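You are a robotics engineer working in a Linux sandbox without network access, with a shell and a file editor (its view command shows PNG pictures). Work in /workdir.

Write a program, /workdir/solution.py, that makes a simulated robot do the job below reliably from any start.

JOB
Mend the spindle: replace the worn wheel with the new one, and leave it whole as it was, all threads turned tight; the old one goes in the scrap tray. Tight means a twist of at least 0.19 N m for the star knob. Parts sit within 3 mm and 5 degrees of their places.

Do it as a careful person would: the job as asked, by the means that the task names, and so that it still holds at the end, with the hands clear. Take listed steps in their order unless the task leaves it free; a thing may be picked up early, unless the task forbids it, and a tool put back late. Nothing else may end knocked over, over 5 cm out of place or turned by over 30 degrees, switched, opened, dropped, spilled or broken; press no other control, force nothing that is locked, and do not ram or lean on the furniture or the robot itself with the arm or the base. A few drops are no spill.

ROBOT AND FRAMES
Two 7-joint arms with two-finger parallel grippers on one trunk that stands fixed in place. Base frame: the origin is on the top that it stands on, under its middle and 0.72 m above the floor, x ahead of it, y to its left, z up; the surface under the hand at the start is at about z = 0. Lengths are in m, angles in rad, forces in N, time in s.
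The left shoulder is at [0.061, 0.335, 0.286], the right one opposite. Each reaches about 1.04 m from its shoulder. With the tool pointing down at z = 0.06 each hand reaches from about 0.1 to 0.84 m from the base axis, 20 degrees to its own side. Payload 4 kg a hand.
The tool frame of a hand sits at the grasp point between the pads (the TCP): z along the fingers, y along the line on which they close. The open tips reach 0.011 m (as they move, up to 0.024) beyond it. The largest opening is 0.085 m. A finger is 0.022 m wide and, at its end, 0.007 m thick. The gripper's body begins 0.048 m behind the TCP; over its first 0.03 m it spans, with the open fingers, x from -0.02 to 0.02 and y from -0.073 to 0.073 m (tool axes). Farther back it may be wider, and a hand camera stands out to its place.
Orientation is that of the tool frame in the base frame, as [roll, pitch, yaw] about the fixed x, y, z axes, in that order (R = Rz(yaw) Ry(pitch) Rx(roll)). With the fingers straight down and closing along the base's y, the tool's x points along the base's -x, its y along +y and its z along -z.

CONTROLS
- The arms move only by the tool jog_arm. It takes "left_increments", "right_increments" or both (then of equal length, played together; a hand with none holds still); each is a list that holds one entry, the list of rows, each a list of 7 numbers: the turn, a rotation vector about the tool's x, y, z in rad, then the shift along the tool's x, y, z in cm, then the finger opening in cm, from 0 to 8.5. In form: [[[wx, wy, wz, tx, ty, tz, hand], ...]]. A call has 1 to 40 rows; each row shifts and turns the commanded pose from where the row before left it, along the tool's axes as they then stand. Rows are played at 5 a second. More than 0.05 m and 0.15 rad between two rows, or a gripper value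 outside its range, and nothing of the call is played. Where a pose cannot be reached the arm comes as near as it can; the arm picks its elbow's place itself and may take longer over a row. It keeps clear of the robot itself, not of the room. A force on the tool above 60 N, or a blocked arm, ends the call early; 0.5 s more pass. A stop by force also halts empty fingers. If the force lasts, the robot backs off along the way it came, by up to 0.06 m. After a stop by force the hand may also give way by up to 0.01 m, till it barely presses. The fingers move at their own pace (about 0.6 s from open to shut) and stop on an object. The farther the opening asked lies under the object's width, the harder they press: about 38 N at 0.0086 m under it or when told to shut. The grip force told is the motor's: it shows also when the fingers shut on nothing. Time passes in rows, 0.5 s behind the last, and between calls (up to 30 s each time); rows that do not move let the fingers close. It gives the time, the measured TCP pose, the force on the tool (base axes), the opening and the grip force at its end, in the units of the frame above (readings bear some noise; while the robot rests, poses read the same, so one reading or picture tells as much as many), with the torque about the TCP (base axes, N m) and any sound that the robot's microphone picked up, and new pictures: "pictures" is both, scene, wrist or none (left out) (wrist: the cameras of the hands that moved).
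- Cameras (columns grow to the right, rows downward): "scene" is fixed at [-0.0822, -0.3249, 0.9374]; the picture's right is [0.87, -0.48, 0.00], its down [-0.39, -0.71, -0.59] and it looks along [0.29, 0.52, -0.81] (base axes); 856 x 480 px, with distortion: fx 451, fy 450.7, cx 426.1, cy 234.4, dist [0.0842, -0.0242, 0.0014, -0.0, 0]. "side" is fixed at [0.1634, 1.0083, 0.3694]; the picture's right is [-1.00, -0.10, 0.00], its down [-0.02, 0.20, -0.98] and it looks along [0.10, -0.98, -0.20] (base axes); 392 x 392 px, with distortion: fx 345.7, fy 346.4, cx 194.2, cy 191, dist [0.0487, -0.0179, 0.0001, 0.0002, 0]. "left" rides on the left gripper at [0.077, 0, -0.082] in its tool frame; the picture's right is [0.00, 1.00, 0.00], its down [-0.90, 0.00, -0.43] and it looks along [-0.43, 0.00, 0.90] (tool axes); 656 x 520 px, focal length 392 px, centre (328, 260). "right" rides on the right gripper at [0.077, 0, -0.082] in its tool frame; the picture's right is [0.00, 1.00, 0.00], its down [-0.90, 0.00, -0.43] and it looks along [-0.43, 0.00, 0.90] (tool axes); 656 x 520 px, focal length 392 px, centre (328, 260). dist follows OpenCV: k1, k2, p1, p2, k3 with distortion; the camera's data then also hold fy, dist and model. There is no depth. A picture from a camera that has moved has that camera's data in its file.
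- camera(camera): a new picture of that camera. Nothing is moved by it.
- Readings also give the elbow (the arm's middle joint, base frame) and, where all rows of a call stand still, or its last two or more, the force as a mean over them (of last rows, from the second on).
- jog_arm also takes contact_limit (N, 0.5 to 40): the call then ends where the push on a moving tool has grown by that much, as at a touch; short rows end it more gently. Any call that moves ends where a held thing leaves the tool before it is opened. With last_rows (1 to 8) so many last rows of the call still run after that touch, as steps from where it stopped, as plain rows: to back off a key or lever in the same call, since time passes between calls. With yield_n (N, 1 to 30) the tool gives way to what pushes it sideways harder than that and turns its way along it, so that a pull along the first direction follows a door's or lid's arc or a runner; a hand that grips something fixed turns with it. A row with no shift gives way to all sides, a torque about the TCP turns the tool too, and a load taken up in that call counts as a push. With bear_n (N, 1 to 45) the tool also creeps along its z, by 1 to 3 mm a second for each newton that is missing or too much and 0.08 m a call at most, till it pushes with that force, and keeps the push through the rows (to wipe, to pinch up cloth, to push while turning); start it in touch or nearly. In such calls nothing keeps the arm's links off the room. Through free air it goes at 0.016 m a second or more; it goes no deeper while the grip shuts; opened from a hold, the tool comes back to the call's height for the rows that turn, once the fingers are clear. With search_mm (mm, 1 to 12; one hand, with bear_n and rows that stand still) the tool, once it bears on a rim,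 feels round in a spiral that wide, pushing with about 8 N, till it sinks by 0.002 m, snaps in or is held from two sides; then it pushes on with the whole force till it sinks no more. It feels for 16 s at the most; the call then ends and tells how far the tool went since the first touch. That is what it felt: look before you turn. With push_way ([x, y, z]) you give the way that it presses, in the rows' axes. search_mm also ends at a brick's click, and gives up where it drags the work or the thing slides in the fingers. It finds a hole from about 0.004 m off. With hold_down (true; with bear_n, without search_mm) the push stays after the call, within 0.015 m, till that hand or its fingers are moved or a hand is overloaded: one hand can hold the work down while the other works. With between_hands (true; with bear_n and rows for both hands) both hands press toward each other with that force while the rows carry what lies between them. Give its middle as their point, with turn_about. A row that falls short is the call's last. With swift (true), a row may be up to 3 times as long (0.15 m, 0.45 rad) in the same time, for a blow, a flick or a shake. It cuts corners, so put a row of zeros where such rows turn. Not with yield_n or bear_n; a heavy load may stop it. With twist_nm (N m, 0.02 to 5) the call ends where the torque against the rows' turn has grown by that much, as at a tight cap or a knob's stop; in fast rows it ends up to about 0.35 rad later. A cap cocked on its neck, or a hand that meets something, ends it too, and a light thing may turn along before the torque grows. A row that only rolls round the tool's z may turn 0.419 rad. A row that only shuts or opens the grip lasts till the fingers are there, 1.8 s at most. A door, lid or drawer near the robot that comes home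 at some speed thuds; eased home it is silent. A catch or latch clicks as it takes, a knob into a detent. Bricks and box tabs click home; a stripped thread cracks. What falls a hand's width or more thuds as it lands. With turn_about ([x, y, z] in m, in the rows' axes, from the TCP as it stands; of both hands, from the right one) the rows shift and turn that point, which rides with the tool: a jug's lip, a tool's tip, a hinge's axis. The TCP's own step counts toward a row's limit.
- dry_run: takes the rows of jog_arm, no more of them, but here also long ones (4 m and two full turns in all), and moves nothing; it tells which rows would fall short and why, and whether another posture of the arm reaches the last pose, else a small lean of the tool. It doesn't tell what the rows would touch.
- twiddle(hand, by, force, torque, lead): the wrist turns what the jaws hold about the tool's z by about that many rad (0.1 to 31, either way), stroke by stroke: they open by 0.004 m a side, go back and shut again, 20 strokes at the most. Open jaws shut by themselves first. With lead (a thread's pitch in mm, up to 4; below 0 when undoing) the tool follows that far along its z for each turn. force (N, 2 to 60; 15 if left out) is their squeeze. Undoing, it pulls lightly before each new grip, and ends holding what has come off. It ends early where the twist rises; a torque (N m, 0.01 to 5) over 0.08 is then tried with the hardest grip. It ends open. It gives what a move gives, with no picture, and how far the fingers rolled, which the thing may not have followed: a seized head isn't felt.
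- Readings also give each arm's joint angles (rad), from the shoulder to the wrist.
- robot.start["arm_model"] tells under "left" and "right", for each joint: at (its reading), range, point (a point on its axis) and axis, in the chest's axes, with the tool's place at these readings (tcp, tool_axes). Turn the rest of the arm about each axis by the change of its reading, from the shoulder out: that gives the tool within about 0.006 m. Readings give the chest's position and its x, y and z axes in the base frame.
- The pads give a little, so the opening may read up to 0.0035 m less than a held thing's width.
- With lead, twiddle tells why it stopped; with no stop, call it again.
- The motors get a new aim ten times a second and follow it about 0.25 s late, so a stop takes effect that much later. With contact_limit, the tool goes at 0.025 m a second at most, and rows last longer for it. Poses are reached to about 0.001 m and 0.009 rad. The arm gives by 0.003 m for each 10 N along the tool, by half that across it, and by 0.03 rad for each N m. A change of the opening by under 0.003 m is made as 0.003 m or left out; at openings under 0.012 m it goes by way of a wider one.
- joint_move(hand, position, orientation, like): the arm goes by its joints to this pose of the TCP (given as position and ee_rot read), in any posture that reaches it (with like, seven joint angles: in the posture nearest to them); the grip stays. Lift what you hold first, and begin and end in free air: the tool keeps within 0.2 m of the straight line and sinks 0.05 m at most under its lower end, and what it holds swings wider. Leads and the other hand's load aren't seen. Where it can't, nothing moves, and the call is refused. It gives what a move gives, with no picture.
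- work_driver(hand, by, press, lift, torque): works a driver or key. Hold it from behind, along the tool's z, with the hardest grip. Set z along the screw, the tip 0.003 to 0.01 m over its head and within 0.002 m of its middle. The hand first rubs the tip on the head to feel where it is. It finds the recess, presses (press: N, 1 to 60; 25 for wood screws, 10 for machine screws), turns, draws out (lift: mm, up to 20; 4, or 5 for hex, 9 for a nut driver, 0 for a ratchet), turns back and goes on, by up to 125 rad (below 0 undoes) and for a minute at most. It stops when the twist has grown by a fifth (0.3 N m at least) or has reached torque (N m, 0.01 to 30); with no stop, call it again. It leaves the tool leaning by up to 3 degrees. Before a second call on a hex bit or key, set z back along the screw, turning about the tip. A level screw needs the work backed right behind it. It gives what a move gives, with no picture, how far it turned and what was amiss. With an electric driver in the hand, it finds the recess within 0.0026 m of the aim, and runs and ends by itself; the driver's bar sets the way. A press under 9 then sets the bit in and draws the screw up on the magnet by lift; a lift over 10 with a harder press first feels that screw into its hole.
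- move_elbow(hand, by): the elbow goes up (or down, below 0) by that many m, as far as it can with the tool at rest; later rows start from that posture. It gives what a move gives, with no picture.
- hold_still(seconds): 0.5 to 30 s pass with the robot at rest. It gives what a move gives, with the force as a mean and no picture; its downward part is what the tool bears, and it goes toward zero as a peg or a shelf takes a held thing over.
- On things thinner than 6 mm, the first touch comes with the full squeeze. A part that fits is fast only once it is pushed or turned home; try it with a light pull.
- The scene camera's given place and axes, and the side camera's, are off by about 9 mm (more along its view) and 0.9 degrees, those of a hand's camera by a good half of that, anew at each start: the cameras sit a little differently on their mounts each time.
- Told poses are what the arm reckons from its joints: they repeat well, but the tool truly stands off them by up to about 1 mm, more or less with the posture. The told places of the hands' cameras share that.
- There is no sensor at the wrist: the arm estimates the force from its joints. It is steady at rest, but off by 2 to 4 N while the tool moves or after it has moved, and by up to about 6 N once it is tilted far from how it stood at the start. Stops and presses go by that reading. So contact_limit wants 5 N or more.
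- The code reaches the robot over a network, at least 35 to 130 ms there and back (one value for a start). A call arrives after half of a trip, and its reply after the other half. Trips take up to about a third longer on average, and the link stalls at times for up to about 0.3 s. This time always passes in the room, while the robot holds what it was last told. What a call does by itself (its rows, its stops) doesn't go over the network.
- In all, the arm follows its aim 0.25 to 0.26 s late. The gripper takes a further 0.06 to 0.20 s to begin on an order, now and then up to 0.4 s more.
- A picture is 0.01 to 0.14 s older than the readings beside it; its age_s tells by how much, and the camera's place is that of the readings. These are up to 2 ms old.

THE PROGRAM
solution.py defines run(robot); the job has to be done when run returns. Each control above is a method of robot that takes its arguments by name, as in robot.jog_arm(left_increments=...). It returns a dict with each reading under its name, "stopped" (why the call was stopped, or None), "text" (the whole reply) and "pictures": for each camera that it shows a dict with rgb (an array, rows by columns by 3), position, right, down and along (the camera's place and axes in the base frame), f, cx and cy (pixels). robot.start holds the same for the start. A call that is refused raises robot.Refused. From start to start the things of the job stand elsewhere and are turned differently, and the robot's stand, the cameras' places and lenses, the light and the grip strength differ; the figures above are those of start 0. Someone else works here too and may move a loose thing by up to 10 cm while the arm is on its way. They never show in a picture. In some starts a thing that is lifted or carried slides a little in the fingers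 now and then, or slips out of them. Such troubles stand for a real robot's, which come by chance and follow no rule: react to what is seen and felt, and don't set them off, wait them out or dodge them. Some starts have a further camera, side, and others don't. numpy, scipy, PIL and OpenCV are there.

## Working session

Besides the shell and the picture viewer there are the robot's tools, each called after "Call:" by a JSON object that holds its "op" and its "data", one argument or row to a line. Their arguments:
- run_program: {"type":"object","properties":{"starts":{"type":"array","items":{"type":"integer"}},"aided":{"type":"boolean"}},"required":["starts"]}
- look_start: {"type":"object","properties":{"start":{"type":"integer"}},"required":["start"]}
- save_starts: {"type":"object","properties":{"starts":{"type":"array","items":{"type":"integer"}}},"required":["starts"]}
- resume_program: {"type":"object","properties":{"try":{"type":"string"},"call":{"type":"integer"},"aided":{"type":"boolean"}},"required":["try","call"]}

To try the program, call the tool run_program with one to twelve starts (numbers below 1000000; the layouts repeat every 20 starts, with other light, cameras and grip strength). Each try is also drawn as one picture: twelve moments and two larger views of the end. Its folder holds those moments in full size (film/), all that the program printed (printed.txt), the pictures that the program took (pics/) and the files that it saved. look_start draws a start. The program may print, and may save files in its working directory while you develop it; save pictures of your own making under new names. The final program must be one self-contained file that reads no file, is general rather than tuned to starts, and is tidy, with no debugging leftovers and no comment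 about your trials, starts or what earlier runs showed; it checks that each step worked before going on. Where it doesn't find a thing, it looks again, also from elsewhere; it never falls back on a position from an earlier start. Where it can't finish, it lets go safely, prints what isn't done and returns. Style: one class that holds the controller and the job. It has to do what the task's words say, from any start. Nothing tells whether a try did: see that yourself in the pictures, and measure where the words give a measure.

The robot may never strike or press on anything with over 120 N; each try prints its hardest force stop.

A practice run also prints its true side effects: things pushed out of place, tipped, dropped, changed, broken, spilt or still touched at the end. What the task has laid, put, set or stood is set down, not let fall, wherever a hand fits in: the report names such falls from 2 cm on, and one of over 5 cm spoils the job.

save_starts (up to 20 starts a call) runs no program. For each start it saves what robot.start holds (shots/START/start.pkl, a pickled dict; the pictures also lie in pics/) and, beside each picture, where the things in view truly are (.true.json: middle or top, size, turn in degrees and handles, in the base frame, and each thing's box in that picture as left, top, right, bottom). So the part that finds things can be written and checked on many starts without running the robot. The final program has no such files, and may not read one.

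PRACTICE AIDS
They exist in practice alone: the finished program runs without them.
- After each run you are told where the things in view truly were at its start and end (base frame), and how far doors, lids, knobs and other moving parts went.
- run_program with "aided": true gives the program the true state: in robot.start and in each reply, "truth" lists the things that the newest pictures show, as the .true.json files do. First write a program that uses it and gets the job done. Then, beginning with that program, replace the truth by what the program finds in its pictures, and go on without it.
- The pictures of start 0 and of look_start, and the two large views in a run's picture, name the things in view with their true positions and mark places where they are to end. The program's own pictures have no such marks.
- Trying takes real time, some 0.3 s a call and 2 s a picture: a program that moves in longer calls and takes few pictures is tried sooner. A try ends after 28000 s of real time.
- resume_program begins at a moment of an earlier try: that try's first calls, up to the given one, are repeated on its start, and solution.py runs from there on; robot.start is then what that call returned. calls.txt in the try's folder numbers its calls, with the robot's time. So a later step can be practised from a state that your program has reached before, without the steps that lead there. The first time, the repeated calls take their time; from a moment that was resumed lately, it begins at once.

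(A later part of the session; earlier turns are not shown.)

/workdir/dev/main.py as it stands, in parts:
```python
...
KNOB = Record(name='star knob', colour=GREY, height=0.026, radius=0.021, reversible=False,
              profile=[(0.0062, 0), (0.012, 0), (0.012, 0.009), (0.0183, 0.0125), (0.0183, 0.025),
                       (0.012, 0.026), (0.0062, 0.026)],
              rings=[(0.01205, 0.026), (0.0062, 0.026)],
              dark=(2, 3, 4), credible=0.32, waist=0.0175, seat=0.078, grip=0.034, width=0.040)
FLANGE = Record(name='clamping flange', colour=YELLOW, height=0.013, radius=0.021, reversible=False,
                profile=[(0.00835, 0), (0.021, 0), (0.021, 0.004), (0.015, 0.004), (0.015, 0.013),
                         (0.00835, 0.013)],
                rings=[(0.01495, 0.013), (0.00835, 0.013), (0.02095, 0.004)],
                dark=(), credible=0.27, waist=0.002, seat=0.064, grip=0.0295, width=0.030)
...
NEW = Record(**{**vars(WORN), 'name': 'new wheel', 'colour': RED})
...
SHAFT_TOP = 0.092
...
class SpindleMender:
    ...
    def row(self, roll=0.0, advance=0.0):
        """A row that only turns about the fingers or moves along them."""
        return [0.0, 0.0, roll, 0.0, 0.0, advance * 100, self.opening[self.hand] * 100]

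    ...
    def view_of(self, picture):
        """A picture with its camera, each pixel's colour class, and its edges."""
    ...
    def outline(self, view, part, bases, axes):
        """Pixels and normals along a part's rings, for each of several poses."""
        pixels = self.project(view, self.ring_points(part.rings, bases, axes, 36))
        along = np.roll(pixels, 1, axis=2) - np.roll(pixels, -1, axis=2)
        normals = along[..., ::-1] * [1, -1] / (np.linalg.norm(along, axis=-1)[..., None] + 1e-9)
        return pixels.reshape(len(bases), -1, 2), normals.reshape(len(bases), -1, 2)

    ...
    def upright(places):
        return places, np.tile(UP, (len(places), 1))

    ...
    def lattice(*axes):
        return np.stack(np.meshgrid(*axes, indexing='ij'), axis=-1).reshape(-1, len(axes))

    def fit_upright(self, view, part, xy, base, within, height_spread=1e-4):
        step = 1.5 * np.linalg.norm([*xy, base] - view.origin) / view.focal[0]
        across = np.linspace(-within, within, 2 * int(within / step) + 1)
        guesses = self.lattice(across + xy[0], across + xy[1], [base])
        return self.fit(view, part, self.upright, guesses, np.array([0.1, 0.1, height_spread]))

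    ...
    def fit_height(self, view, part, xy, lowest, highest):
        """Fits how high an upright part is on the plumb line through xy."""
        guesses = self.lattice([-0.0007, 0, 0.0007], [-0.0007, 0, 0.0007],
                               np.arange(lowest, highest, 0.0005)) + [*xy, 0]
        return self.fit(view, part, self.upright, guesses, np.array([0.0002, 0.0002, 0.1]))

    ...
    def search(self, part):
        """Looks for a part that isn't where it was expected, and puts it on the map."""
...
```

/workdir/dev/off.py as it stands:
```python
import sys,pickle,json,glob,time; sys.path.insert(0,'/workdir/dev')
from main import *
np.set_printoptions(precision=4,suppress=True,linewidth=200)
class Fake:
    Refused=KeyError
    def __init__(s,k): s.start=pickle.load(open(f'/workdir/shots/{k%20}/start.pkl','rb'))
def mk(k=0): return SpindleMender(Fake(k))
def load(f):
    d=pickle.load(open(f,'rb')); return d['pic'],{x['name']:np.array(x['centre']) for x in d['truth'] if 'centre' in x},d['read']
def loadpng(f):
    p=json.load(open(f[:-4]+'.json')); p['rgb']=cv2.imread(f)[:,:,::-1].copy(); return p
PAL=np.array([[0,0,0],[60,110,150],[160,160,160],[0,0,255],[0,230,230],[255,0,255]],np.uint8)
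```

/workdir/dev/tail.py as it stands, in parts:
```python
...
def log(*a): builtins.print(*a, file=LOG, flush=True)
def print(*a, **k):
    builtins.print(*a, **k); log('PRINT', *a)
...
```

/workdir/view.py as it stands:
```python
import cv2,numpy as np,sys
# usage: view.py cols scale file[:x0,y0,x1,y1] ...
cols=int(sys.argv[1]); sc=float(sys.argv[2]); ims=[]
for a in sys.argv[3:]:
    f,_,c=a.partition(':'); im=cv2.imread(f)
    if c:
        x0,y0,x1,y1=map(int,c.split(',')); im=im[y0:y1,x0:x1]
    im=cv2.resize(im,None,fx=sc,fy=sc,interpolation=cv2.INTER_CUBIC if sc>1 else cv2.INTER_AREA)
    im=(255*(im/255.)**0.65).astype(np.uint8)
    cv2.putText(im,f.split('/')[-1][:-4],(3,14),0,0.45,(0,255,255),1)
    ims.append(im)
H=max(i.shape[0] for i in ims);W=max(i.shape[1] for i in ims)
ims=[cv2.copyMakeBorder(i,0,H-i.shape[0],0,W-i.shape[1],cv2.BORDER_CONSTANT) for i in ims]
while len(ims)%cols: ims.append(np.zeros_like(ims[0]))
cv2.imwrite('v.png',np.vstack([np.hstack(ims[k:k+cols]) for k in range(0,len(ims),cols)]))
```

```bash
cd /workdir; cat > ev2.sh <<'EOF'
#!/bin/bash
# short events: RUN START
grep -E "^(SIMSLIP|MATCH|PRINT|<plan_grip|Trace)|leant|MOVED" runs/$1_start$2/log.txt | sed -E "s/array//g; s/ +/ /g; s/'cost.*'hand'//; s/<plan_grip/G/; s/\{'stance': //; s/the (left|right) hand stopped on its way//; s/: '(left|right)', 'width'/\1/; s/clamping //g; s/star //g; s/'swing'//; s/ score//; s/stopped in row.*held thing.*/SLIP/" | grep -vE "^G .* 0\. \]', .*'(0.0|-?[0-9.]*e-3[0-9])'" | grep -vE "MATCH .* 0\.[01][0-9] tilt|mended" | cut -c1-${3:-110}
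EOF
chmod +x ev2.sh; for s in 100 101 103 109; do echo == $s; ./ev2.sh 031 $s | grep -v MOVED; done; grep -B7 "no reach" runs/031_start103/log.txt | sed -E 's/array//g; s/ +/ /g' | cut -c1-300
```

```text
== 100
PRINT flange: : SLIP
MATCH flange 3 0.52 tilt 1 true (0, ([0.193, 0.07 , 0.071]), ([-0., 1., 1.]))
PRINT knob: the knob is not where it was
MATCH knob 3 0.80 tilt 1 true (0, ([0.367, 0.098, 0.013]), ([0., 0., 0.]))
PRINT knob: : SLIP
MATCH knob 3 0.69 tilt 177 true (180, ([0.368, 0.036, 0.013]), ([0., 1., 1.]))
G knob = '[ 0.3673 0.0399 0.0259 1.7459 -0.85 ]', right: '0.042', : '1.15'}
MATCH knob 3 0.77 tilt 1 true (0, ([0.357, 0.169, 0.013]), ([0., 0., 0.]))
== 101
PRINT flange: : SLIP
MATCH flange 3 0.53 tilt 19 true (19, ([ 0.163, -0.118, 0.013]), ([ 0., 0., -1.]))
G flange = '[ 0.1615 -0.1159 0.0346 -1.1352 0. ]', left: '0.03', : '-0.3120881385761063'}
MATCH flange 3 0.60 tilt 3 true (0, ([ 0.101, -0.152, 0.007]), ([ 0., 0., -1.]))
PRINT flange: the flange has left the fingers
MATCH flange 3 0.57 tilt 2 true (0, ([ 0.1 , -0.152, 0.007]), ([ 1., -1., 0.]))
PRINT flange: the flange is not on the spindle
MATCH flange 3 0.55 tilt 0 true (0, ([ 0.229, -0.168, 0.071]), ([-0., 0., -1.]))
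== 103
PRINT knob: : SLIP
MATCH knob 3 0.73 tilt 2 true (0, ([ 0.243, -0.03 , 0.101]), ([-0., 0., -1.]))
PRINT new wheel: : no reach
MATCH new wheel 3 0.60 tilt 90 true (90, ([ 0.319, -0.031, 0.027]), ([ 0., 0., -0.]))
MATCH new wheel 3 0.63 tilt 89 true (90, ([0.352, 0.141, 0.027]), ([1., 0., 1.]))
G new wheel = '[ 0.3533 0.1424 0.0318 0.9476 -0.3 ]', left: '0.054', : '1.15'}
MATCH new wheel 3 0.73 tilt 2 true (180, ([0.322, 0.213, 0.018]), ([0., 1., 0.]))
== 109
PRINT new wheel: : SLIP
MATCH new wheel 3 0.29 tilt 47 true (25, ([ 0.212, -0.007, 0.038]), ([ 2., -0., 15.]))
G new wheel = '[ 0.2162 -0.0054 0.0663 -2.5333 0. ]', left: '0.054', : '0.8148730879326578'}
PRINT new wheel: the new wheel has left the fingers
MATCH new wheel 3 0.29 tilt 48 true (25, ([ 0.211, -0.008, 0.038]), ([ 2., -0., 15.]))
G new wheel = '[ 0.2158 -0.0065 0.0663 -2.5844 0. ]', left: '0.054', : '0.8336078523482693'}
MATCH new wheel 3 0.71 tilt 0 true (0, ([ 0.148, -0.126, 0.018]), ([ 1., -1., 0.]))
PRINT flange: the flange is not where it was
MATCH flange 3 0.58 tilt 0 true (0, ([0.391, 0.2 , 0.007]), ([-0., -0., 0.]))
PRINT flange: : SLIP
MATCH flange 3 0.57 tilt 0 true (0, ([0.365, 0.147, 0.007]), ([ 0., -1., -1.]))
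 #295 t=546 jog_ l p=[0.3547 0.061 0.03 ] w=0.0524 F=[0.0, 1.3, 3.0] Tz=0.08 q=[ 0.5 0.7 -0.4 2. 0.5 0.5 1.3] er=0.35 
>note_grip
HELD new wheel [ 0.2 0.1 30.2] 0.0 true (([ 0.6, 0.4, 30. ]), 0)
 #298 t=548 jog_ l p=[0.3546 0.0609 0.0804] w=0.052 F=[-0.6, 2.2, 0.8] Tz=-0.19 q=[ 0.4 0.6 -0.5 2. 0.4 0.7 1.4] er=0.32 inhand=[ 0.4 0.5 34.4] tilt=0 
>put_on_spindle
 #300 t=550 jog_ l p=[0.2988 0.0073 0.1279] w=0.052 F=[-0.1, 0.6, -1.1] Tz=-0.11 q=[ 0.7 0.5 -0.3 1.9 0.2 0.8 0.6] er=0.35 inhand=[ 0.5 0.7 33.9] tilt=0 
 #301 t=552 jog_ l p=[ 0.2556 -0.0285 0.1531] w=0.046 F=[15.3, 9.9, 29.1] Tz=-0.25 q=[ 1. 0.4 -0.1 1.9 0.1 0.8 -0.1] er=0.38 inhand=[-11. -6.8 44.4] tilt=37 
PRINT new wheel: the left hand stopped on its way: no reach
```

```bash
cd /workdir; cat > slides.py <<'EOF'
import re,glob,sys,numpy as np
for d in sorted(glob.glob('runs/0*_start*')):
    if int(d[5:8])<int(sys.argv[1]): continue
    try: L=open(d+'/log.txt').read().split('\n')
    except: continue
    prev=None; ctx=''
    for l in L:
        if l.startswith('>'): ctx=l.split()[0][1:]
        if l.startswith(('>take','SIMSLIP','>search')): prev=None; part=' '.join(l.split()[1:3])
        if l.startswith('HELD') and ctx=='note_grip':
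            n=re.findall(r'-?\d+\.\d*',l); h={'star':13,'clam':6.5}.get(l.split()[1][:4],18)
            if len(n)>=7: prev=(np.array([float(n[-3]),float(n[-2]),float(n[-1])-h]),0,'grip')
        m=re.search(r'#(\d+) t=(\d+) .*p=\[([^\]]*)\] w=([\d.]+).*inhand=\[([^\]]*)\] tilt=(\d+)',l)
        if m:
            v=np.array(m[5].split(),float); t=int(m[6]); z=float(m[3].split()[2])
            if prev is not None and np.linalg.norm(v-prev[0])>3 and 'left the tool' not in l and float(m[4])>0.02 and np.linalg.norm(v)<60:
                print(d[5:],f'#{m[1]} {part[:9]} {ctx} z {prev[2]}->{z:.3f} w={m[4]} d={(v-prev[0]).round()} tilt {prev[1]}->{t}')
            prev=(v,t,f'{z:.3f}')
EOF
python3 slides.py 10 | grep -v "tilt [0-9]\{2,3\}->[0-9]\{2,3\}" | tail -50
```

```text
022_start44 #237 clamping  note_grip z grip->0.079 w=0.0297 d=[-4. -1.  2.] tilt 0->0
022_start44 #302 worn whee note_grip z grip->0.080 w=0.054 d=[11.  0.  3.] tilt 0->0
022_start45 #154 star knob note_grip z grip->0.080 w=0.0403 d=[-8.  0.  3.] tilt 0->0
022_start45 #273 worn whee note_grip z grip->0.079 w=0.054 d=[10.  0.  3.] tilt 0->0
022_start45 #340 new wheel note_grip z grip->0.080 w=0.0535 d=[10.  0.  3.] tilt 0->0
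022_start46 #148 star knob note_grip z grip->0.080 w=0.04 d=[-7.  0.  2.] tilt 0->1
022_start46 #271 worn whee note_grip z grip->0.079 w=0.0532 d=[-11.   0.   3.] tilt 0->1
022_start46 #340 new wheel note_grip z grip->0.080 w=0.0537 d=[10.  0.  3.] tilt 0->1
022_start47 #147 star knob note_grip z grip->0.081 w=0.04 d=[ 8. -0.  3.] tilt 0->1
022_start47 #240 worn whee note_grip z grip->0.080 w=0.0541 d=[-10.   0.   4.] tilt 0->1
022_start47 #299 new wheel note_grip z grip->0.080 w=0.0536 d=[-10.  -0.   3.] tilt 0->0
022_start48 #173 clamping  note_grip z grip->0.080 w=0.0295 d=[-5.  0.  3.] tilt 0->1
022_start48 #236 worn whee note_grip z grip->0.080 w=0.0524 d=[-10.  -0.   2.] tilt 0->1
022_start48 #283 new wheel note_grip z grip->0.080 w=0.0524 d=[-11.   0.   3.] tilt 0->0
022_start50 #148 star knob note_grip z grip->0.080 w=0.0409 d=[7. 0. 2.] tilt 0->1
022_start51 #164 star knob note_grip z grip->0.080 w=0.0396 d=[-10.  -0.   4.] tilt 0->0
022_start51 #268 worn whee note_grip z grip->0.080 w=0.054 d=[ 9. -0.  3.] tilt 0->0
022_start51 #329 new wheel note_grip z grip->0.080 w=0.054 d=[-11.   0.   4.] tilt 0->0
023_start20 #216 worn whee note_grip z grip->0.080 w=0.0541 d=[-5.  0.  1.] tilt 0->1
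023_start20 #314 new wheel note_grip z grip->0.080 w=0.0621 d=[-3. -7. 40.] tilt 0->0
023_start47 #185 worn whee note_grip z grip->0.068 w=0.0628 d=[-1.  2. 38.] tilt 0->0
025_start55 #461 star knob note_grip z grip->0.081 w=0.0399 d=[-10.  -0.   4.] tilt 0->1
025_start56 #239 star knob note_grip z grip->0.079 w=0.0408 d=[-10.  -0.   4.] tilt 0->0
025_start56 #327 star knob note_grip z grip->0.080 w=0.0408 d=[-8. -0.  2.] tilt 0->0
026_start54 #264 star knob note_grip z grip->0.066 w=0.0407 d=[-10.   0.   4.] tilt 0->0
026_start54 #324 star knob note_grip z grip->0.066 w=0.0396 d=[-8. -0.  2.] tilt 0->1
026_start55 #284 star knob note_grip z grip->0.080 w=0.0407 d=[-10.   0.   4.] tilt 0->0
026_start55 #376 star knob note_grip z grip->0.067 w=0.0407 d=[-7. -0.  2.] tilt 0->1
026_start55 #622 clamping  note_grip z grip->0.081 w=0.0293 d=[-4.  1.  3.] tilt 0->0
026_start57 #322 star knob note_grip z grip->0.053 w=0.0398 d=[-10.  -1.   5.] tilt 0->1
026_start57 #488 star knob note_grip z grip->0.079 w=0.041 d=[-7. -0.  2.] tilt 0->0
028_start14 #197 worn whee put_on_table z 0.137->0.079 w=0.0623 d=[-1.  2. 40.] tilt 0->90
028_start14 #350 worn whee put_in_tray z 0.079->0.080 w=0.0627 d=[23.  2. 41.] tilt 0->90
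029_start16 #287 star knob note_grip z grip->0.080 w=0.0403 d=[-10.  -1.   5.] tilt 0->1
029_start16 #413 star knob note_grip z grip->0.081 w=0.0407 d=[-7. -0.  2.] tilt 0->1
029_start16 #960 clamping  note_grip z grip->0.081 w=0.0289 d=[3. 0. 2.] tilt 0->0
029_start17 #264 star knob note_grip z grip->0.080 w=0.0403 d=[-10.   0.   5.] tilt 0->0
029_start17 #396 star knob note_grip z grip->0.080 w=0.0395 d=[-8.  1.  2.] tilt 0->1
029_start54 #287 star knob note_grip z grip->0.080 w=0.0407 d=[-9.  0.  5.] tilt 0->0
029_start54 #343 star knob note_grip z grip->0.081 w=0.0403 d=[-8.  0.  2.] tilt 0->1
029_start54 #613 clamping  note_grip z grip->0.080 w=0.0289 d=[-5.  0.  3.] tilt 0->0
029_start55 #253 star knob note_grip z grip->0.081 w=0.0407 d=[-10.   0.   4.] tilt 0->0
029_start55 #333 star knob note_grip z grip->0.080 w=0.0399 d=[-7.  0.  2.] tilt 0->1
030_start21 #404 worn whee note_grip z grip->0.080 w=0.054 d=[5. 0. 1.] tilt 0->0
030_start22 #451 new wheel note_grip z grip->0.080 w=0.053 d=[-10.   0.   3.] tilt 0->0
030_start39 #369 new wheel note_grip z grip->0.080 w=0.0528 d=[-10.   0.   3.] tilt 0->0
031_start102 #243 new wheel note_grip z grip->0.080 w=0.0528 d=[-10.  -0.   4.] tilt 0->0
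031_start103 #298 new wheel note_grip z grip->0.080 w=0.052 d=[-0.  0. 22.] tilt 0->0
031_start103 #301 new wheel put_on_spindle z 0.128->0.153 w=0.046 d=[-12.  -8.  10.] tilt 0->37
031_start109 #253 new wheel note_grip z grip->0.081 w=0.0541 d=[-1.  1. 20.] tilt 0->0
```

```bash
cd /workdir; sed -i 's/np.linalg.norm(v-prev\[0\])>3 and/np.linalg.norm(v-prev[0])>2.5 and not (prev[2]=="grip" and abs(v-prev[0])[0]>2.8 and abs(v-prev[0])[2]<6) and/' slides.py; python3 slides.py 5 | grep -v "tilt [0-9]\{2,3\}->[0-9]\{2,3\}" | grep -v "w=0.062" | tail -40; grep -A8 "^>note_grip" runs/031_start109/log.txt | sed -E 's/array//g; s/ +/ /g; s/q=\[[^]]*\]//' | cut -c1-200 | head -22
```

```text
012_start19 #61 star knob set_down z 0.151->0.221 w=0.0395 d=[ 1. -1.  3.] tilt 0->0
014_start2 #91 star knob take z 0.249->0.250 w=0.0396 d=[-0. -1.  3.] tilt 0->0
014_start2 #115 clamping  set_down z 0.250->0.070 w=0.0288 d=[-0. -1.  3.] tilt 1->1
018_start20 #113 star knob take z 0.139->0.200 w=0.0396 d=[-4. -0.  4.] tilt 0->55
022_start44 #171 star knob note_grip z grip->0.081 w=0.0405 d=[12. -0.  7.] tilt 0->0
022_start50 #125 star knob put_on_table z 0.142->0.080 w=0.0409 d=[ 2. -2.  0.] tilt 1->0
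029_start16 #960 clamping  note_grip z grip->0.081 w=0.0289 d=[3. 0. 2.] tilt 0->0
031_start103 #298 new wheel note_grip z grip->0.080 w=0.052 d=[-0.  0. 22.] tilt 0->0
031_start103 #301 new wheel put_on_spindle z 0.128->0.153 w=0.046 d=[-12.  -8.  10.] tilt 0->37
031_start109 #253 new wheel note_grip z grip->0.081 w=0.0541 d=[-1.  1. 20.] tilt 0->0
>note_grip
HELD new wheel [-0.4 0.3 34. ] -0.0 true (([ 0.1, -0.1, 33.9]), 0)
 #253 t=493 jog_ l p=[ 0.1583 -0.0282 0.0806] w=0.0541 F=[-0.1, 1.7, -1.1] Tz=-0.05  er=0.44 inhand=[-1. 0.6 35.6] tilt=0 
>put_on_spindle
 #255 t=496 jog_ l p=[0.2382 0.0085 0.1536] w=0.0432 F=[-1.6, -0.8, 2.9] Tz=-0.1  er=0.36 inhand=[ 2.9 12.6 51.1] tilt=45 ['stopped in row 10 (left hand): the held thing left the tool; the commanded p
PRINT new wheel: the left hand stopped on its way: stopped in row 10 (left hand): the held thing left the tool; the commanded pose is now the measured one
>back_off
 !!MOVED new wheel (([ 0.228, -0.002, 0.103]), 45, 125.0) -> (([ 0.212, -0.007, 0.038]), 25, 138.0)
 #256 t=498 jog_ l p=[0.2384 0.0085 0.1538] w=0.0556 F=[0.1, 0.9, -0.4] Tz=-0.09  er=0.36 
--
>note_grip
HELD new wheel [ 0.3 0.4 29.9] 0.0 true (([ 1.2, 0. , 29.7]), 0)
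 #408 t=730 jog_ l p=[ 0.148 -0.1265 0.0807] w=0.0529 F=[3.3, 3.2, -0.6] Tz=-0.01  er=0.50 inhand=[ 0.3 0.4 11.7] tilt=0 
>put_on_spindle
 #410 t=733 jog_ l p=[0.2425 0.0204 0.1361] w=0.0529 F=[1.2, 0.7, 0.3] Tz=-0.02  er=0.36 inhand=[ 0.6 -0.2 11.1] tilt=0 
<note_slide = None
HELD new wheel [ 0.3 0.4 30. ] 0.0 true (([ 1.5, 0.3, 30.1]), 0)
 #412 t=734 jog_ l p=[0.2438 0.0207 0.1269] w=0.0529 F=[1.4, 1.1, 0.5] Tz=0.1  er=0.37 inhand=[ 0.8 0.2 11.9] tilt=0 
 #413 t=735 jog_ l p=[0.2428 0.0199 0.1279] w=0.0529 F=[0.2, 0.8, 1.1] Tz=0.02  er=0.36 inhand=[ 0.8 0.3 11.9] tilt=0 
--
>note_grip
HELD clamping flange [-0.3 0.5 29.3] 0.0 true (([ 0.5, -0.1, 28.8]), 0)
```

```bash
cd /workdir; grep -n -B22 -A3 "flange is not on the spindle" runs/031_start101/log.txt | sed -E 's/array//g; s/ +/ /g; s/q=\[[^]]*\]//' | cut -c1-170; ls runs/031_start101/pics | grep png | tr '\n' ' ' | cut -c900-1500
```

```text
1330- #548 t=800 jog_ l p=[ 0.0996 -0.1527 0.0295] w=0.052 F=[1.0, 0.8, -0.9] Tz=-0.05  er=0.37 
1331- #549 t=801 jog_ l p=[ 0.0996 -0.1527 0.0292] w=0.052 F=[0.9, 0.7, -1.1] Tz=-0.05  er=0.37 
1332- #550 t=802 jog_ l p=[ 0.1007 -0.1521 0.0294] w=0.052 F=[0.2, 0.2, -2.0] Tz=-0.16  er=0.37 
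1333- #551 t=803 jog_ l p=[ 0.1008 -0.1522 0.0296] w=0.0289 F=[0.2, 0.2, -1.6] Tz=-0.06  er=0.37 
1334->note_grip
1335-HELD clamping flange [-0.9 0.7 29.6] 0.0 true (([-0.9, 0.5, 29.1]), 0)
1336- #554 t=806 jog_ l p=[ 0.1011 -0.1533 0.0801] w=0.0289 F=[3.0, -0.3, -2.1] Tz=-0.11  er=0.35 inhand=[-1.2 0.5 23.1] tilt=0 
1337->put_on_spindle
1338- #556 t=808 jog_ l p=[ 0.2125 -0.167 0.136 ] w=0.0289 F=[1.8, 0.0, -1.6] Tz=-0.04  er=0.33 inhand=[-0.2 0.3 23. ] tilt=1 
1339- #557 t=809 jog_ l p=[ 0.2298 -0.1678 0.1359] w=0.0289 F=[-0.5, 0.8, -1.3] Tz=-0.05  er=0.33 inhand=[-1.1 0.3 22.9] tilt=1 
1340-<note_slide = None
1341-HELD clamping flange [-0.9 0.7 30. ] 0.0 true (([-1.1, 0.3, 29.4]), 1)
1342- #559 t=810 jog_ l p=[ 0.2289 -0.1681 0.127 ] w=0.0289 F=[0.6, 1.5, -1.3] Tz=-0.01  er=0.33 inhand=[-0.3 0.9 23. ] tilt=0 
1343- #560 t=811 jog_ l p=[ 0.2292 -0.1679 0.1267] w=0.0289 F=[0.9, 1.8, -1.4] Tz=0.04  er=0.33 inhand=[-0.9 -0. 22.7] tilt=0 
1344- #561 t=812 jog_ l p=[ 0.2292 -0.1689 0.1276] w=0.0289 F=[0.4, 1.6, -1.4] Tz=0.06  er=0.33 inhand=[-0.1 0.2 22.6] tilt=0 
1345- #562 t=812 jog_ l p=[ 0.2301 -0.168 0.1264] w=0.0289 F=[1.2, 1.8, -0.7] Tz=0.03  er=0.33 inhand=[-0.4 0.8 23.4] tilt=1 
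1346- #563 t=814 jog_ l p=[ 0.2296 -0.1683 0.0937] w=0.0289 F=[0.2, 4.9, 5.9] Tz=0.06  er=0.34 inhand=[-0.4 0.6 22.7] tilt=0 
1347- #564 t=816 jog_ l p=[ 0.2297 -0.1682 0.0937] w=0.0424 F=[1.6, 2.1, -0.8] Tz=0.06  er=0.34 
1348- #566 t=819 jog_ l p=[ 0.229 -0.1683 0.1462] w=0.0424 F=[0.4, -1.3, -0.7] Tz=-0.08  er=0.33 
1349-<put_on_spindle = True
1350- #568 t=820 jog_ l p=[ 0.2289 -0.1681 0.1501] w=0.0424 F=[-0.4, -1.5, -0.2] Tz=-0.21  er=0.32 
1351-<height_on_spindle clamping flange = None
1352:PRINT clamping flange: the clamping flange is not on the spindle
1353->back_off
1354- #570 t=822 jog_ l p=[ 0.229 -0.1681 0.1503] w=0.0543 F=[-0.4, -2.2, -0.1] Tz=-0.21  er=0.32 
1355->search clamping flange
g 569_left.png 580_left.png 582_left.png 590_left.png 597_left.png 608_left.png 625_left.png 630_left.png 637_left.png 642_left.png 653_left.png 664_left.png 668_left.png 670_left.png 679_left.png 685_left.png 692_left.png 699_left.png 705_left.png 712_left.png 718_left.png 725_left.png 744_left.png 
```

```bash
cd /workdir; P=runs/031_start101/pics; cat $P/569_left.json | cut -c1-600; grep CAL runs/031_start101/log.txt | cut -c1-200; python3 view.py 2 2.2 $P/569_left.png:220,130,440,350 $P/625_left.png:220,130,440,350; sed -n 1,40p dev/samples.py
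```

```text
{"position": [0.0452, -0.1634, 0.2774], "right": [-0.1682, 0.9858, 0.0056], "down": [0.9753, 0.1656, 0.146], "along": [0.143, 0.0299, -0.9892], "f": 392.3, "cx": 328.0, "cy": 260.0, "age_s": 0.116}
CAL right [-0.0054 -0.008   0.005  -0.0005 -0.0002 -0.004 ] spindle [ 0.2291 -0.1672] true (array([ 0.228, -0.168,  0.091]), 0, -45.0)
CAL left [-0.0072 -0.0045  0.007  -0.002  -0.0015 -0.    ] spindle [ 0.2286 -0.1678] true (array([ 0.228, -0.168,  0.091]), 0, -45.0)
import sys,pickle,glob; sys.path.insert(0,'/workdir/dev')
from off import *
def samples(key=''):
    for f in sorted(glob.glob(f'/workdir/runs/*/drop_{key}*.pkl')):
        d=pickle.load(open(f,'rb')); d['file']=f.split('/')[-2][-2:]+f.split('_')[-1][:2]
        m=mk(0); vars(m).update({k:v for k,v in d['state'].items() if k in vars(m)})
        views=[]
        for p in d['pics']:
            v=m.view_of(p); v.mount=m.mount[m.hand]; v.rgb=p['rgb']; views.append(v)
        if views: yield d,m,views,next(p for p in PARTS if p.name==d['part'])
def crop(m,v,c,h=64,sc=1.5,img=None):
    u=m.project(v,np.array(c)[None])[0].astype(int)
    im=cv2.copyMakeBorder(v.rgb[:,:,::-1].copy() if img is None else img,200,200,200,200,cv2.BORDER_CONSTANT)
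    im=im[u[1]+200-h:u[1]+200+h,u[0]+200-h:u[0]+200+h]
    im=cv2.resize(im,None,fx=sc,fy=sc,interpolation=cv2.INTER_CUBIC)
    return (255*(im/255.)**0.65).astype(np.uint8) if img is None else im
def sheet(tiles,cols,name='/workdir/v.png'):
    while len(tiles)%cols: tiles.append(np.zeros_like(tiles[0]))
    cv2.imwrite(name,np.vstack([np.hstack(tiles[k:k+cols]) for k in range(0,len(tiles),cols)]))
if __name__=='__main__':
    tiles=[]
    for key in sys.argv[1:]:
      for d,m,views,part in samples(key):
        c,tl,yw=d['truth'][part.name]; print(d['file'],c,tl,yw,len(views))
        t=[crop(m,v,c,64,1.1) for v in views]
        while len(t)<3: t.append(np.zeros_like(t[0]))
        cv2.putText(t[0],f"{d['file']} {tl}",(3,14),0,0.45,(0,255,255),1); tiles+=t
    sheet(tiles,9)
def exams(key='',positive=True,pat='*'):
    for f in sorted(glob.glob(f'/workdir/runs/{pat}/ex_*.pkl')):
        d=pickle.load(open(f,'rb'))
        if not d['part'].startswith(key) or d['part'] not in d['truth']: continue
        c=d['truth'][d['part']][0]
        if positive is not None and (np.all(abs(c-d['point'])<[0.036,0.036,0.024]))!=positive: continue
        d['file']=f.split('/')[-2][:3]+'/'+f.split('/')[-2][9:]+f.split('/')[-1][2:-4]; d['guess']=d['point'][:2]
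        m=mk(0); m.loose=d['loose']; m.spindle=d['spindle']; views=d['views']
        for v in views: v.rgb=v.shade; v.shade=np.sqrt(v.shade.astype(np.float32)+0.5)
        yield d,m,views,next(p for p in PARTS if p.name==d['part'])
```

View /workdir/v.png

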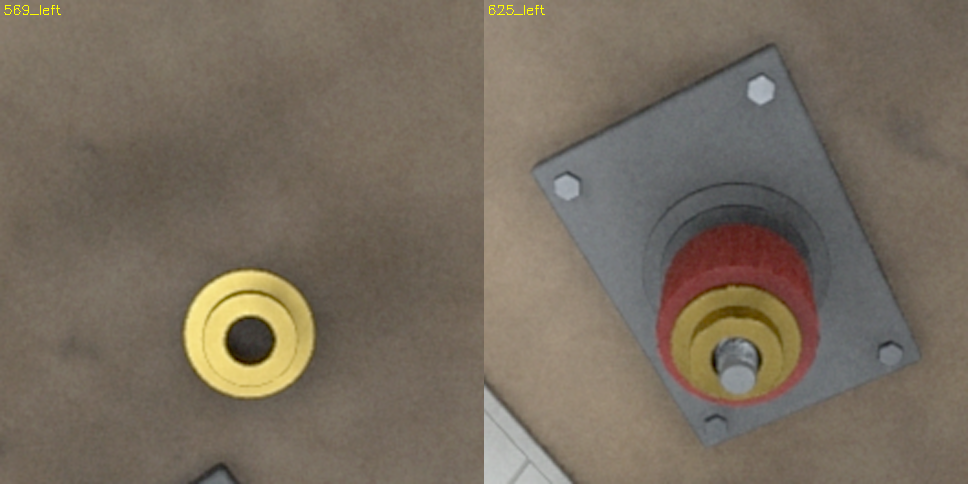

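```bash
cd /workdir/dev; cat off.py | head -30; cat > t9.py <<'EOF'
from off import *
import json,glob,re,sys
np.set_printoptions(precision=4,suppress=True)
d=sys.argv[1]
L=open(d+'/log.txt').read()
cal=[l for l in L.split('\n') if l.startswith('CAL')][-1]
n=[float(x) for x in re.findall(r'-?\d+\.\d*',cal)]; hand=cal.split()[1]
m=mk(0); m.spindle=np.array(n[6:8])
for f in sorted(glob.glob(d+f'/pics/*_{hand}.json')):
    p=json.load(open(f))
    if abs(p['position'][2]-0.232)>0.004 or np.linalg.norm(np.array(p['position'][:2])-m.spindle)>0.085: continue
    p['rgb']=cv2.imread(f[:-4]+'png')[:,:,::-1]
    v=m.view_of(p); v.mount=np.array(n[:6])
    out=[]
    for part in (KNOB,FLANGE,NEW):
        fit=m.fit_height(v,part,m.spindle,part.seat-0.003,SHAFT_TOP+0.003); out.append(f"{part.name[:4]} {((fit.values-[*m.spindle,part.seat])*1000).round(1)} {fit.share:.2f}")
    print(f[-14:],*out)
EOF
python3 t9.py ../runs/031_start101
```

```text
import sys,pickle,json,glob,time; sys.path.insert(0,'/workdir/dev')
from main import *
np.set_printoptions(precision=4,suppress=True,linewidth=200)
class Fake:
    Refused=KeyError
    def __init__(s,k): s.start=pickle.load(open(f'/workdir/shots/{k%20}/start.pkl','rb'))
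def mk(k=0): return SpindleMender(Fake(k))
def load(f):
    d=pickle.load(open(f,'rb')); return d['pic'],{x['name']:np.array(x['centre']) for x in d['truth'] if 'centre' in x},d['read']
def loadpng(f):
    p=json.load(open(f[:-4]+'.json')); p['rgb']=cv2.imread(f)[:,:,::-1].copy(); return p
PAL=np.array([[0,0,0],[60,110,150],[160,160,160],[0,0,255],[0,230,230],[255,0,255]],np.uint8)
/125_left.json star [0.2 0.1 0.1] 1.00 clam [-0.3 -0.1 31.9] 0.21 new  [-0.   0.1 17.6] 0.29
/197_left.json star [-0.  -0.  19.2] 0.07 clam [-0.   0.1  0.3] 0.79 new  [ 0.1  0.2 16.1] 0.27
/215_left.json star [0. 0. 7.] 0.00 clam [-0.1  0.2 -9.1] 0.05 new  [-0.  -0.4 -0.9] 0.38
/218_left.json star [-0.1 -0.  19.5] 0.10 clam [0.  0.1 5.8] 0.34 new  [0.1 0.3 0.3] 0.81
/320_left.json star [ 0.1  0.  10.1] 0.19 clam [0.3 0.1 4.4] 0.29 new  [-0.5 -0.1 -0.9] 0.84
/324_left.json star [-0.  -0.1 17.6] 0.10 clam [0.  0.3 3.5] 0.19 new  [ 0.1 -0.8 -2.2] 0.64
/482_left.json star [0. 0. 7.] 0.00 clam [-0.   0.  17.2] 0.02 new  [ 0.2 -0.2 -3. ] 0.06
/580_left.json star [0. 0. 7.] 0.00 clam [-0.   0.  27.2] 0.01 new  [ 0.2 -0.2 -1.9] 0.05
/608_left.json star [-0. -0. 19.] 0.10 clam [ 0.3 -0.   2.2] 0.39 new  [ 0.1  0.2 15.7] 0.25
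/642_left.json star [ 0.   0.  10.2] 0.19 clam [0.2 0.1 0.3] 0.79 new  [ 0.1  0.1 14.8] 0.33
/664_left.json star [-0.1 -0.   6.4] 0.24 clam [-0.1 -0.1 -0.1] 0.79 new  [-0.1  0.1 16.7] 0.28
/668_left.json star [0. 0. 7.] 0.00 clam [-0.3 -0.6 -1.4] 0.15 new  [-0.1 -0.2 -2.3] 0.12
/744_left.json star [-0.2  0.1  0.1] 1.00 clam [-0.2 -0.  32.2] 0.23 new  [ 0.4  0.2 45.1] 0.22
```

```bash
cd /workdir/dev; cat > t9.py <<'EOF'
from off import *
import json,glob,re,sys
def fh(m,view,part,xy,lo,hi,play,n):
    a=np.arange(-n,n+1)*0.0007
    g=m.lattice(a,a,np.arange(lo,hi,0.0005))+[*xy,0]
    return m.fit(view,part,m.upright,g,np.array([play,play,0.1]))
res={}
for d in sorted(glob.glob('../runs/03[01]_start*')):
    L=open(d+'/log.txt').read()
    cal=[l for l in L.split('\n') if l.startswith('CAL')][-1]
    n=[float(x) for x in re.findall(r'-?\d+\.\d*',cal)]; hand=cal.split()[1]
    m=mk(0); m.spindle=np.array(n[6:8])
    for f in sorted(glob.glob(d+f'/pics/*_{hand}.json')):
        p=json.load(open(f))
        if abs(p['position'][2]-0.232)>0.002 or abs(np.linalg.norm(np.array(p['position'][:2])-m.spindle)-0.077)>0.002: continue
        p['rgb']=cv2.imread(f[:-4]+'png')[:,:,::-1]
        v=m.view_of(p); v.mount=np.array(n[:6])
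        for part in (FLANGE,NEW):
            r=[fh(m,v,part,m.spindle,part.seat-0.003,SHAFT_TOP+0.003,pl,k) for pl,k in ((0.0002,1),(0.001,2))]
            res.setdefault(part.name,[]).append([x for fit in r for x in (fit.share,(fit.values[2]-part.seat)*1000,np.linalg.norm(fit.values[:2]-m.spindle)*1000)])
np.set_printoptions(precision=2)
for k,a in res.items():
    a=np.array(a); pos=a[(a[:,3]>0.5)]; neg=a[a[:,3]<=0.5]
    print(k,len(pos),len(neg),'neg max',neg[:,[0,3]].max(0)); print(' min',pos.min(0),'\n max',pos.max(0),'\n sd',pos.std(0)); print(pos[np.argsort(pos[:,0])[:5]])
EOF
python3 t9.py
```

```text
clamping flange 37 61 neg max [0.49 0.5 ]
 min [ 0.51 -1.07  0.    0.51 -1.56  0.04] 
 max [0.82 3.84 0.52 0.81 3.35 1.12] 
 sd [0.08 1.23 0.13 0.08 1.09 0.29]
[[ 0.51  3.03  0.09  0.53  2.9   0.15]
 [ 0.52  3.64  0.28  0.55  3.06  0.52]
 [ 0.52  3.3   0.05  0.51  2.74  0.35]
 [ 0.55  1.23  0.3   0.63 -0.66  1.06]
 [ 0.56  3.    0.18  0.54  2.96  0.28]]
new wheel 31 67 neg max [0.44 0.48]
 min [ 0.63 -2.21  0.01  0.66 -2.26  0.02] 
 max [0.87 0.82 0.78 0.86 0.87 1.01] 
 sd [0.06 0.61 0.16 0.06 0.64 0.26]
[[ 0.63 -0.15  0.1   0.68  0.52  0.49]
 [ 0.64 -2.21  0.78  0.66 -2.26  0.9 ]
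 [ 0.67 -0.29  0.07  0.67 -0.11  0.15]
 [ 0.69 -0.39  0.1   0.67 -0.63  0.2 ]
 [ 0.69 -0.28  0.23  0.7  -0.84  0.47]]
```

```bash
cd /workdir/dev; sed -i 's|            res.setdefault(part.name|            if part is FLANGE and 0.44<r[1].share<0.66: print(f[8:-5].replace("pics/",""),[(round(x.share,2),round((x.values[2]-part.seat)*1000,1)) for x in r]); files.append(f[:-4]+"png:250,180,410,340")\n            res.setdefault(part.name|; s|^res={}|res={}; files=[]|' t9.py; echo "import subprocess; subprocess.run(['python3','view.py','6','1.2']+[x[3:] for x in files[:12]],cwd='/workdir')" >> t9.py; python3 t9.py | grep start
```

```text
030_start26/251_left [(np.float64(0.58), np.float64(1.1)), (np.float64(0.58), np.float64(0.8))]
030_start30/811_left [(np.float64(0.52), np.float64(3.6)), (np.float64(0.55), np.float64(3.1))]
030_start30/814_left [(np.float64(0.51), np.float64(3.0)), (np.float64(0.53), np.float64(2.9))]
030_start30/833_left [(np.float64(0.52), np.float64(3.3)), (np.float64(0.51), np.float64(2.7))]
030_start30/836_left [(np.float64(0.49), np.float64(3.5)), (np.float64(0.5), np.float64(3.3))]
030_start30/857_left [(np.float64(0.58), np.float64(3.8)), (np.float64(0.56), np.float64(3.3))]
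030_start30/860_left [(np.float64(0.56), np.float64(3.0)), (np.float64(0.54), np.float64(3.0))]
031_start101/608_left [(np.float64(0.39), np.float64(2.2)), (np.float64(0.46), np.float64(5.9))]
031_start102/189_left [(np.float64(0.55), np.float64(1.2)), (np.float64(0.63), np.float64(-0.7))]
031_start102/352_left [(np.float64(0.59), np.float64(-0.7)), (np.float64(0.63), np.float64(-1.2))]
031_start103/232_left [(np.float64(0.63), np.float64(0.9)), (np.float64(0.66), np.float64(0.8))]
```

View /workdir/v.png

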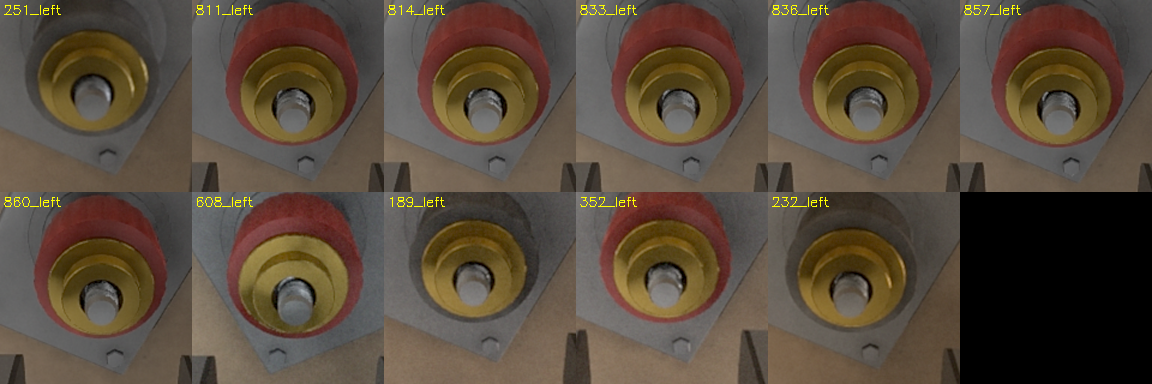

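```bash
cd /workdir/dev; grep -E "height_on_spindle|CAL" ../runs/030_start30/log.txt | cut -c1-130 | sed -E 's/([0-9]\.[0-9]{4})[0-9]+/\1/' | awk '{printf "%s | ", $0}' | sed 's/<height_on_spindle//g' | cut -c1-1200; cat > t10.py <<'EOF'
from off import *
import json,glob,re,sys
tiles=[]
for d,k in (('../runs/030_start30','811'),('../runs/031_start101','608')):
    L=open(d+'/log.txt').read()
    cal=[l for l in L.split('\n') if l.startswith('CAL')][-1]
    n=[float(x) for x in re.findall(r'-?\d+\.\d*',cal)]; hand=cal.split()[1]
    m=mk(0); m.spindle=np.array(n[6:8])
    p=loadpng(f'{d}/pics/{k}_{hand}.png'); v=m.view_of(p); v.mount=np.array(n[:6])
    f1=m.fit_height(v,FLANGE,m.spindle,0.061,0.095); f2=m.fit_upright(v,FLANGE,m.spindle,FLANGE.seat,0.003)
    for f in (f1,f2):
        print((f.values-[*m.spindle,FLANGE.seat])*1000,f.share)
        im=cv2.resize(p['rgb'][190:330,260:400,::-1],None,fx=2.2,fy=2.2,interpolation=cv2.INTER_CUBIC); im=(255*(im/255.)**0.65).astype(np.uint8)
        for u,g in zip(m.outline(v,FLANGE,*m.upright(f.values[None]))[0][0],f.good): cv2.circle(im,tuple(((u-[260,190]+0.5)*2.2-0.5).round().astype(int)),1,(0,255,0) if g else (255,0,0),-1)
        tiles.append(im)
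cv2.imwrite('../v.png',np.hstack(tiles))
EOF
echo; python3 t10.py
```

```text
CAL right [-0.0034 -0.0003 -0.0033 -0.0008  0.0036 -0.0035] spindle [0.1925 0.0688] true (array([0.193, 0.07 , 0.091]), 0, -90.0) | CAL left [-0.0052  0.0024 -0.0026 -0.0025 -0.0014 -0.0048] spindle [0.1931 0.0699] true (array([0.193, 0.07 , 0.091]), 0, -90.0) |  star knob = -0.0007 |  star knob = 0.0014 |  star knob = 0.0029 |  star knob = 0.0046 |  star knob = 0.0066 |  star knob = 0.0085 |  star knob = 0.0097 |  clamping flange = 0.0001 |  worn wheel = -0.0002 |  new wheel = -0.0011 |  clamping flange = 0.0036 |  clamping flange = 0.0030 |  clamping flange = 0.0032 |  clamping flange = 0.0035 |  clamping flange = 0.0038 |  clamping flange = 0.0029 |  clamping flange = -0.0001 |  star knob = 0.0082 |  star knob = 0.0066 |  star knob = 0.0047 |  star knob = 0.0030 |  star knob = 0.0011 |  star knob = -0.0002 |  star knob = -0.0002 | 

[-0.2559 -0.1013  3.6356] 0.5185185185185185
[-1.0625  1.1776 -0.0001] 0.6296296296296297
[ 0.3245 -0.0355  2.1527] 0.3888888888888889
[0.3693 0.2587 0.0137] 0.7314814814814815
```

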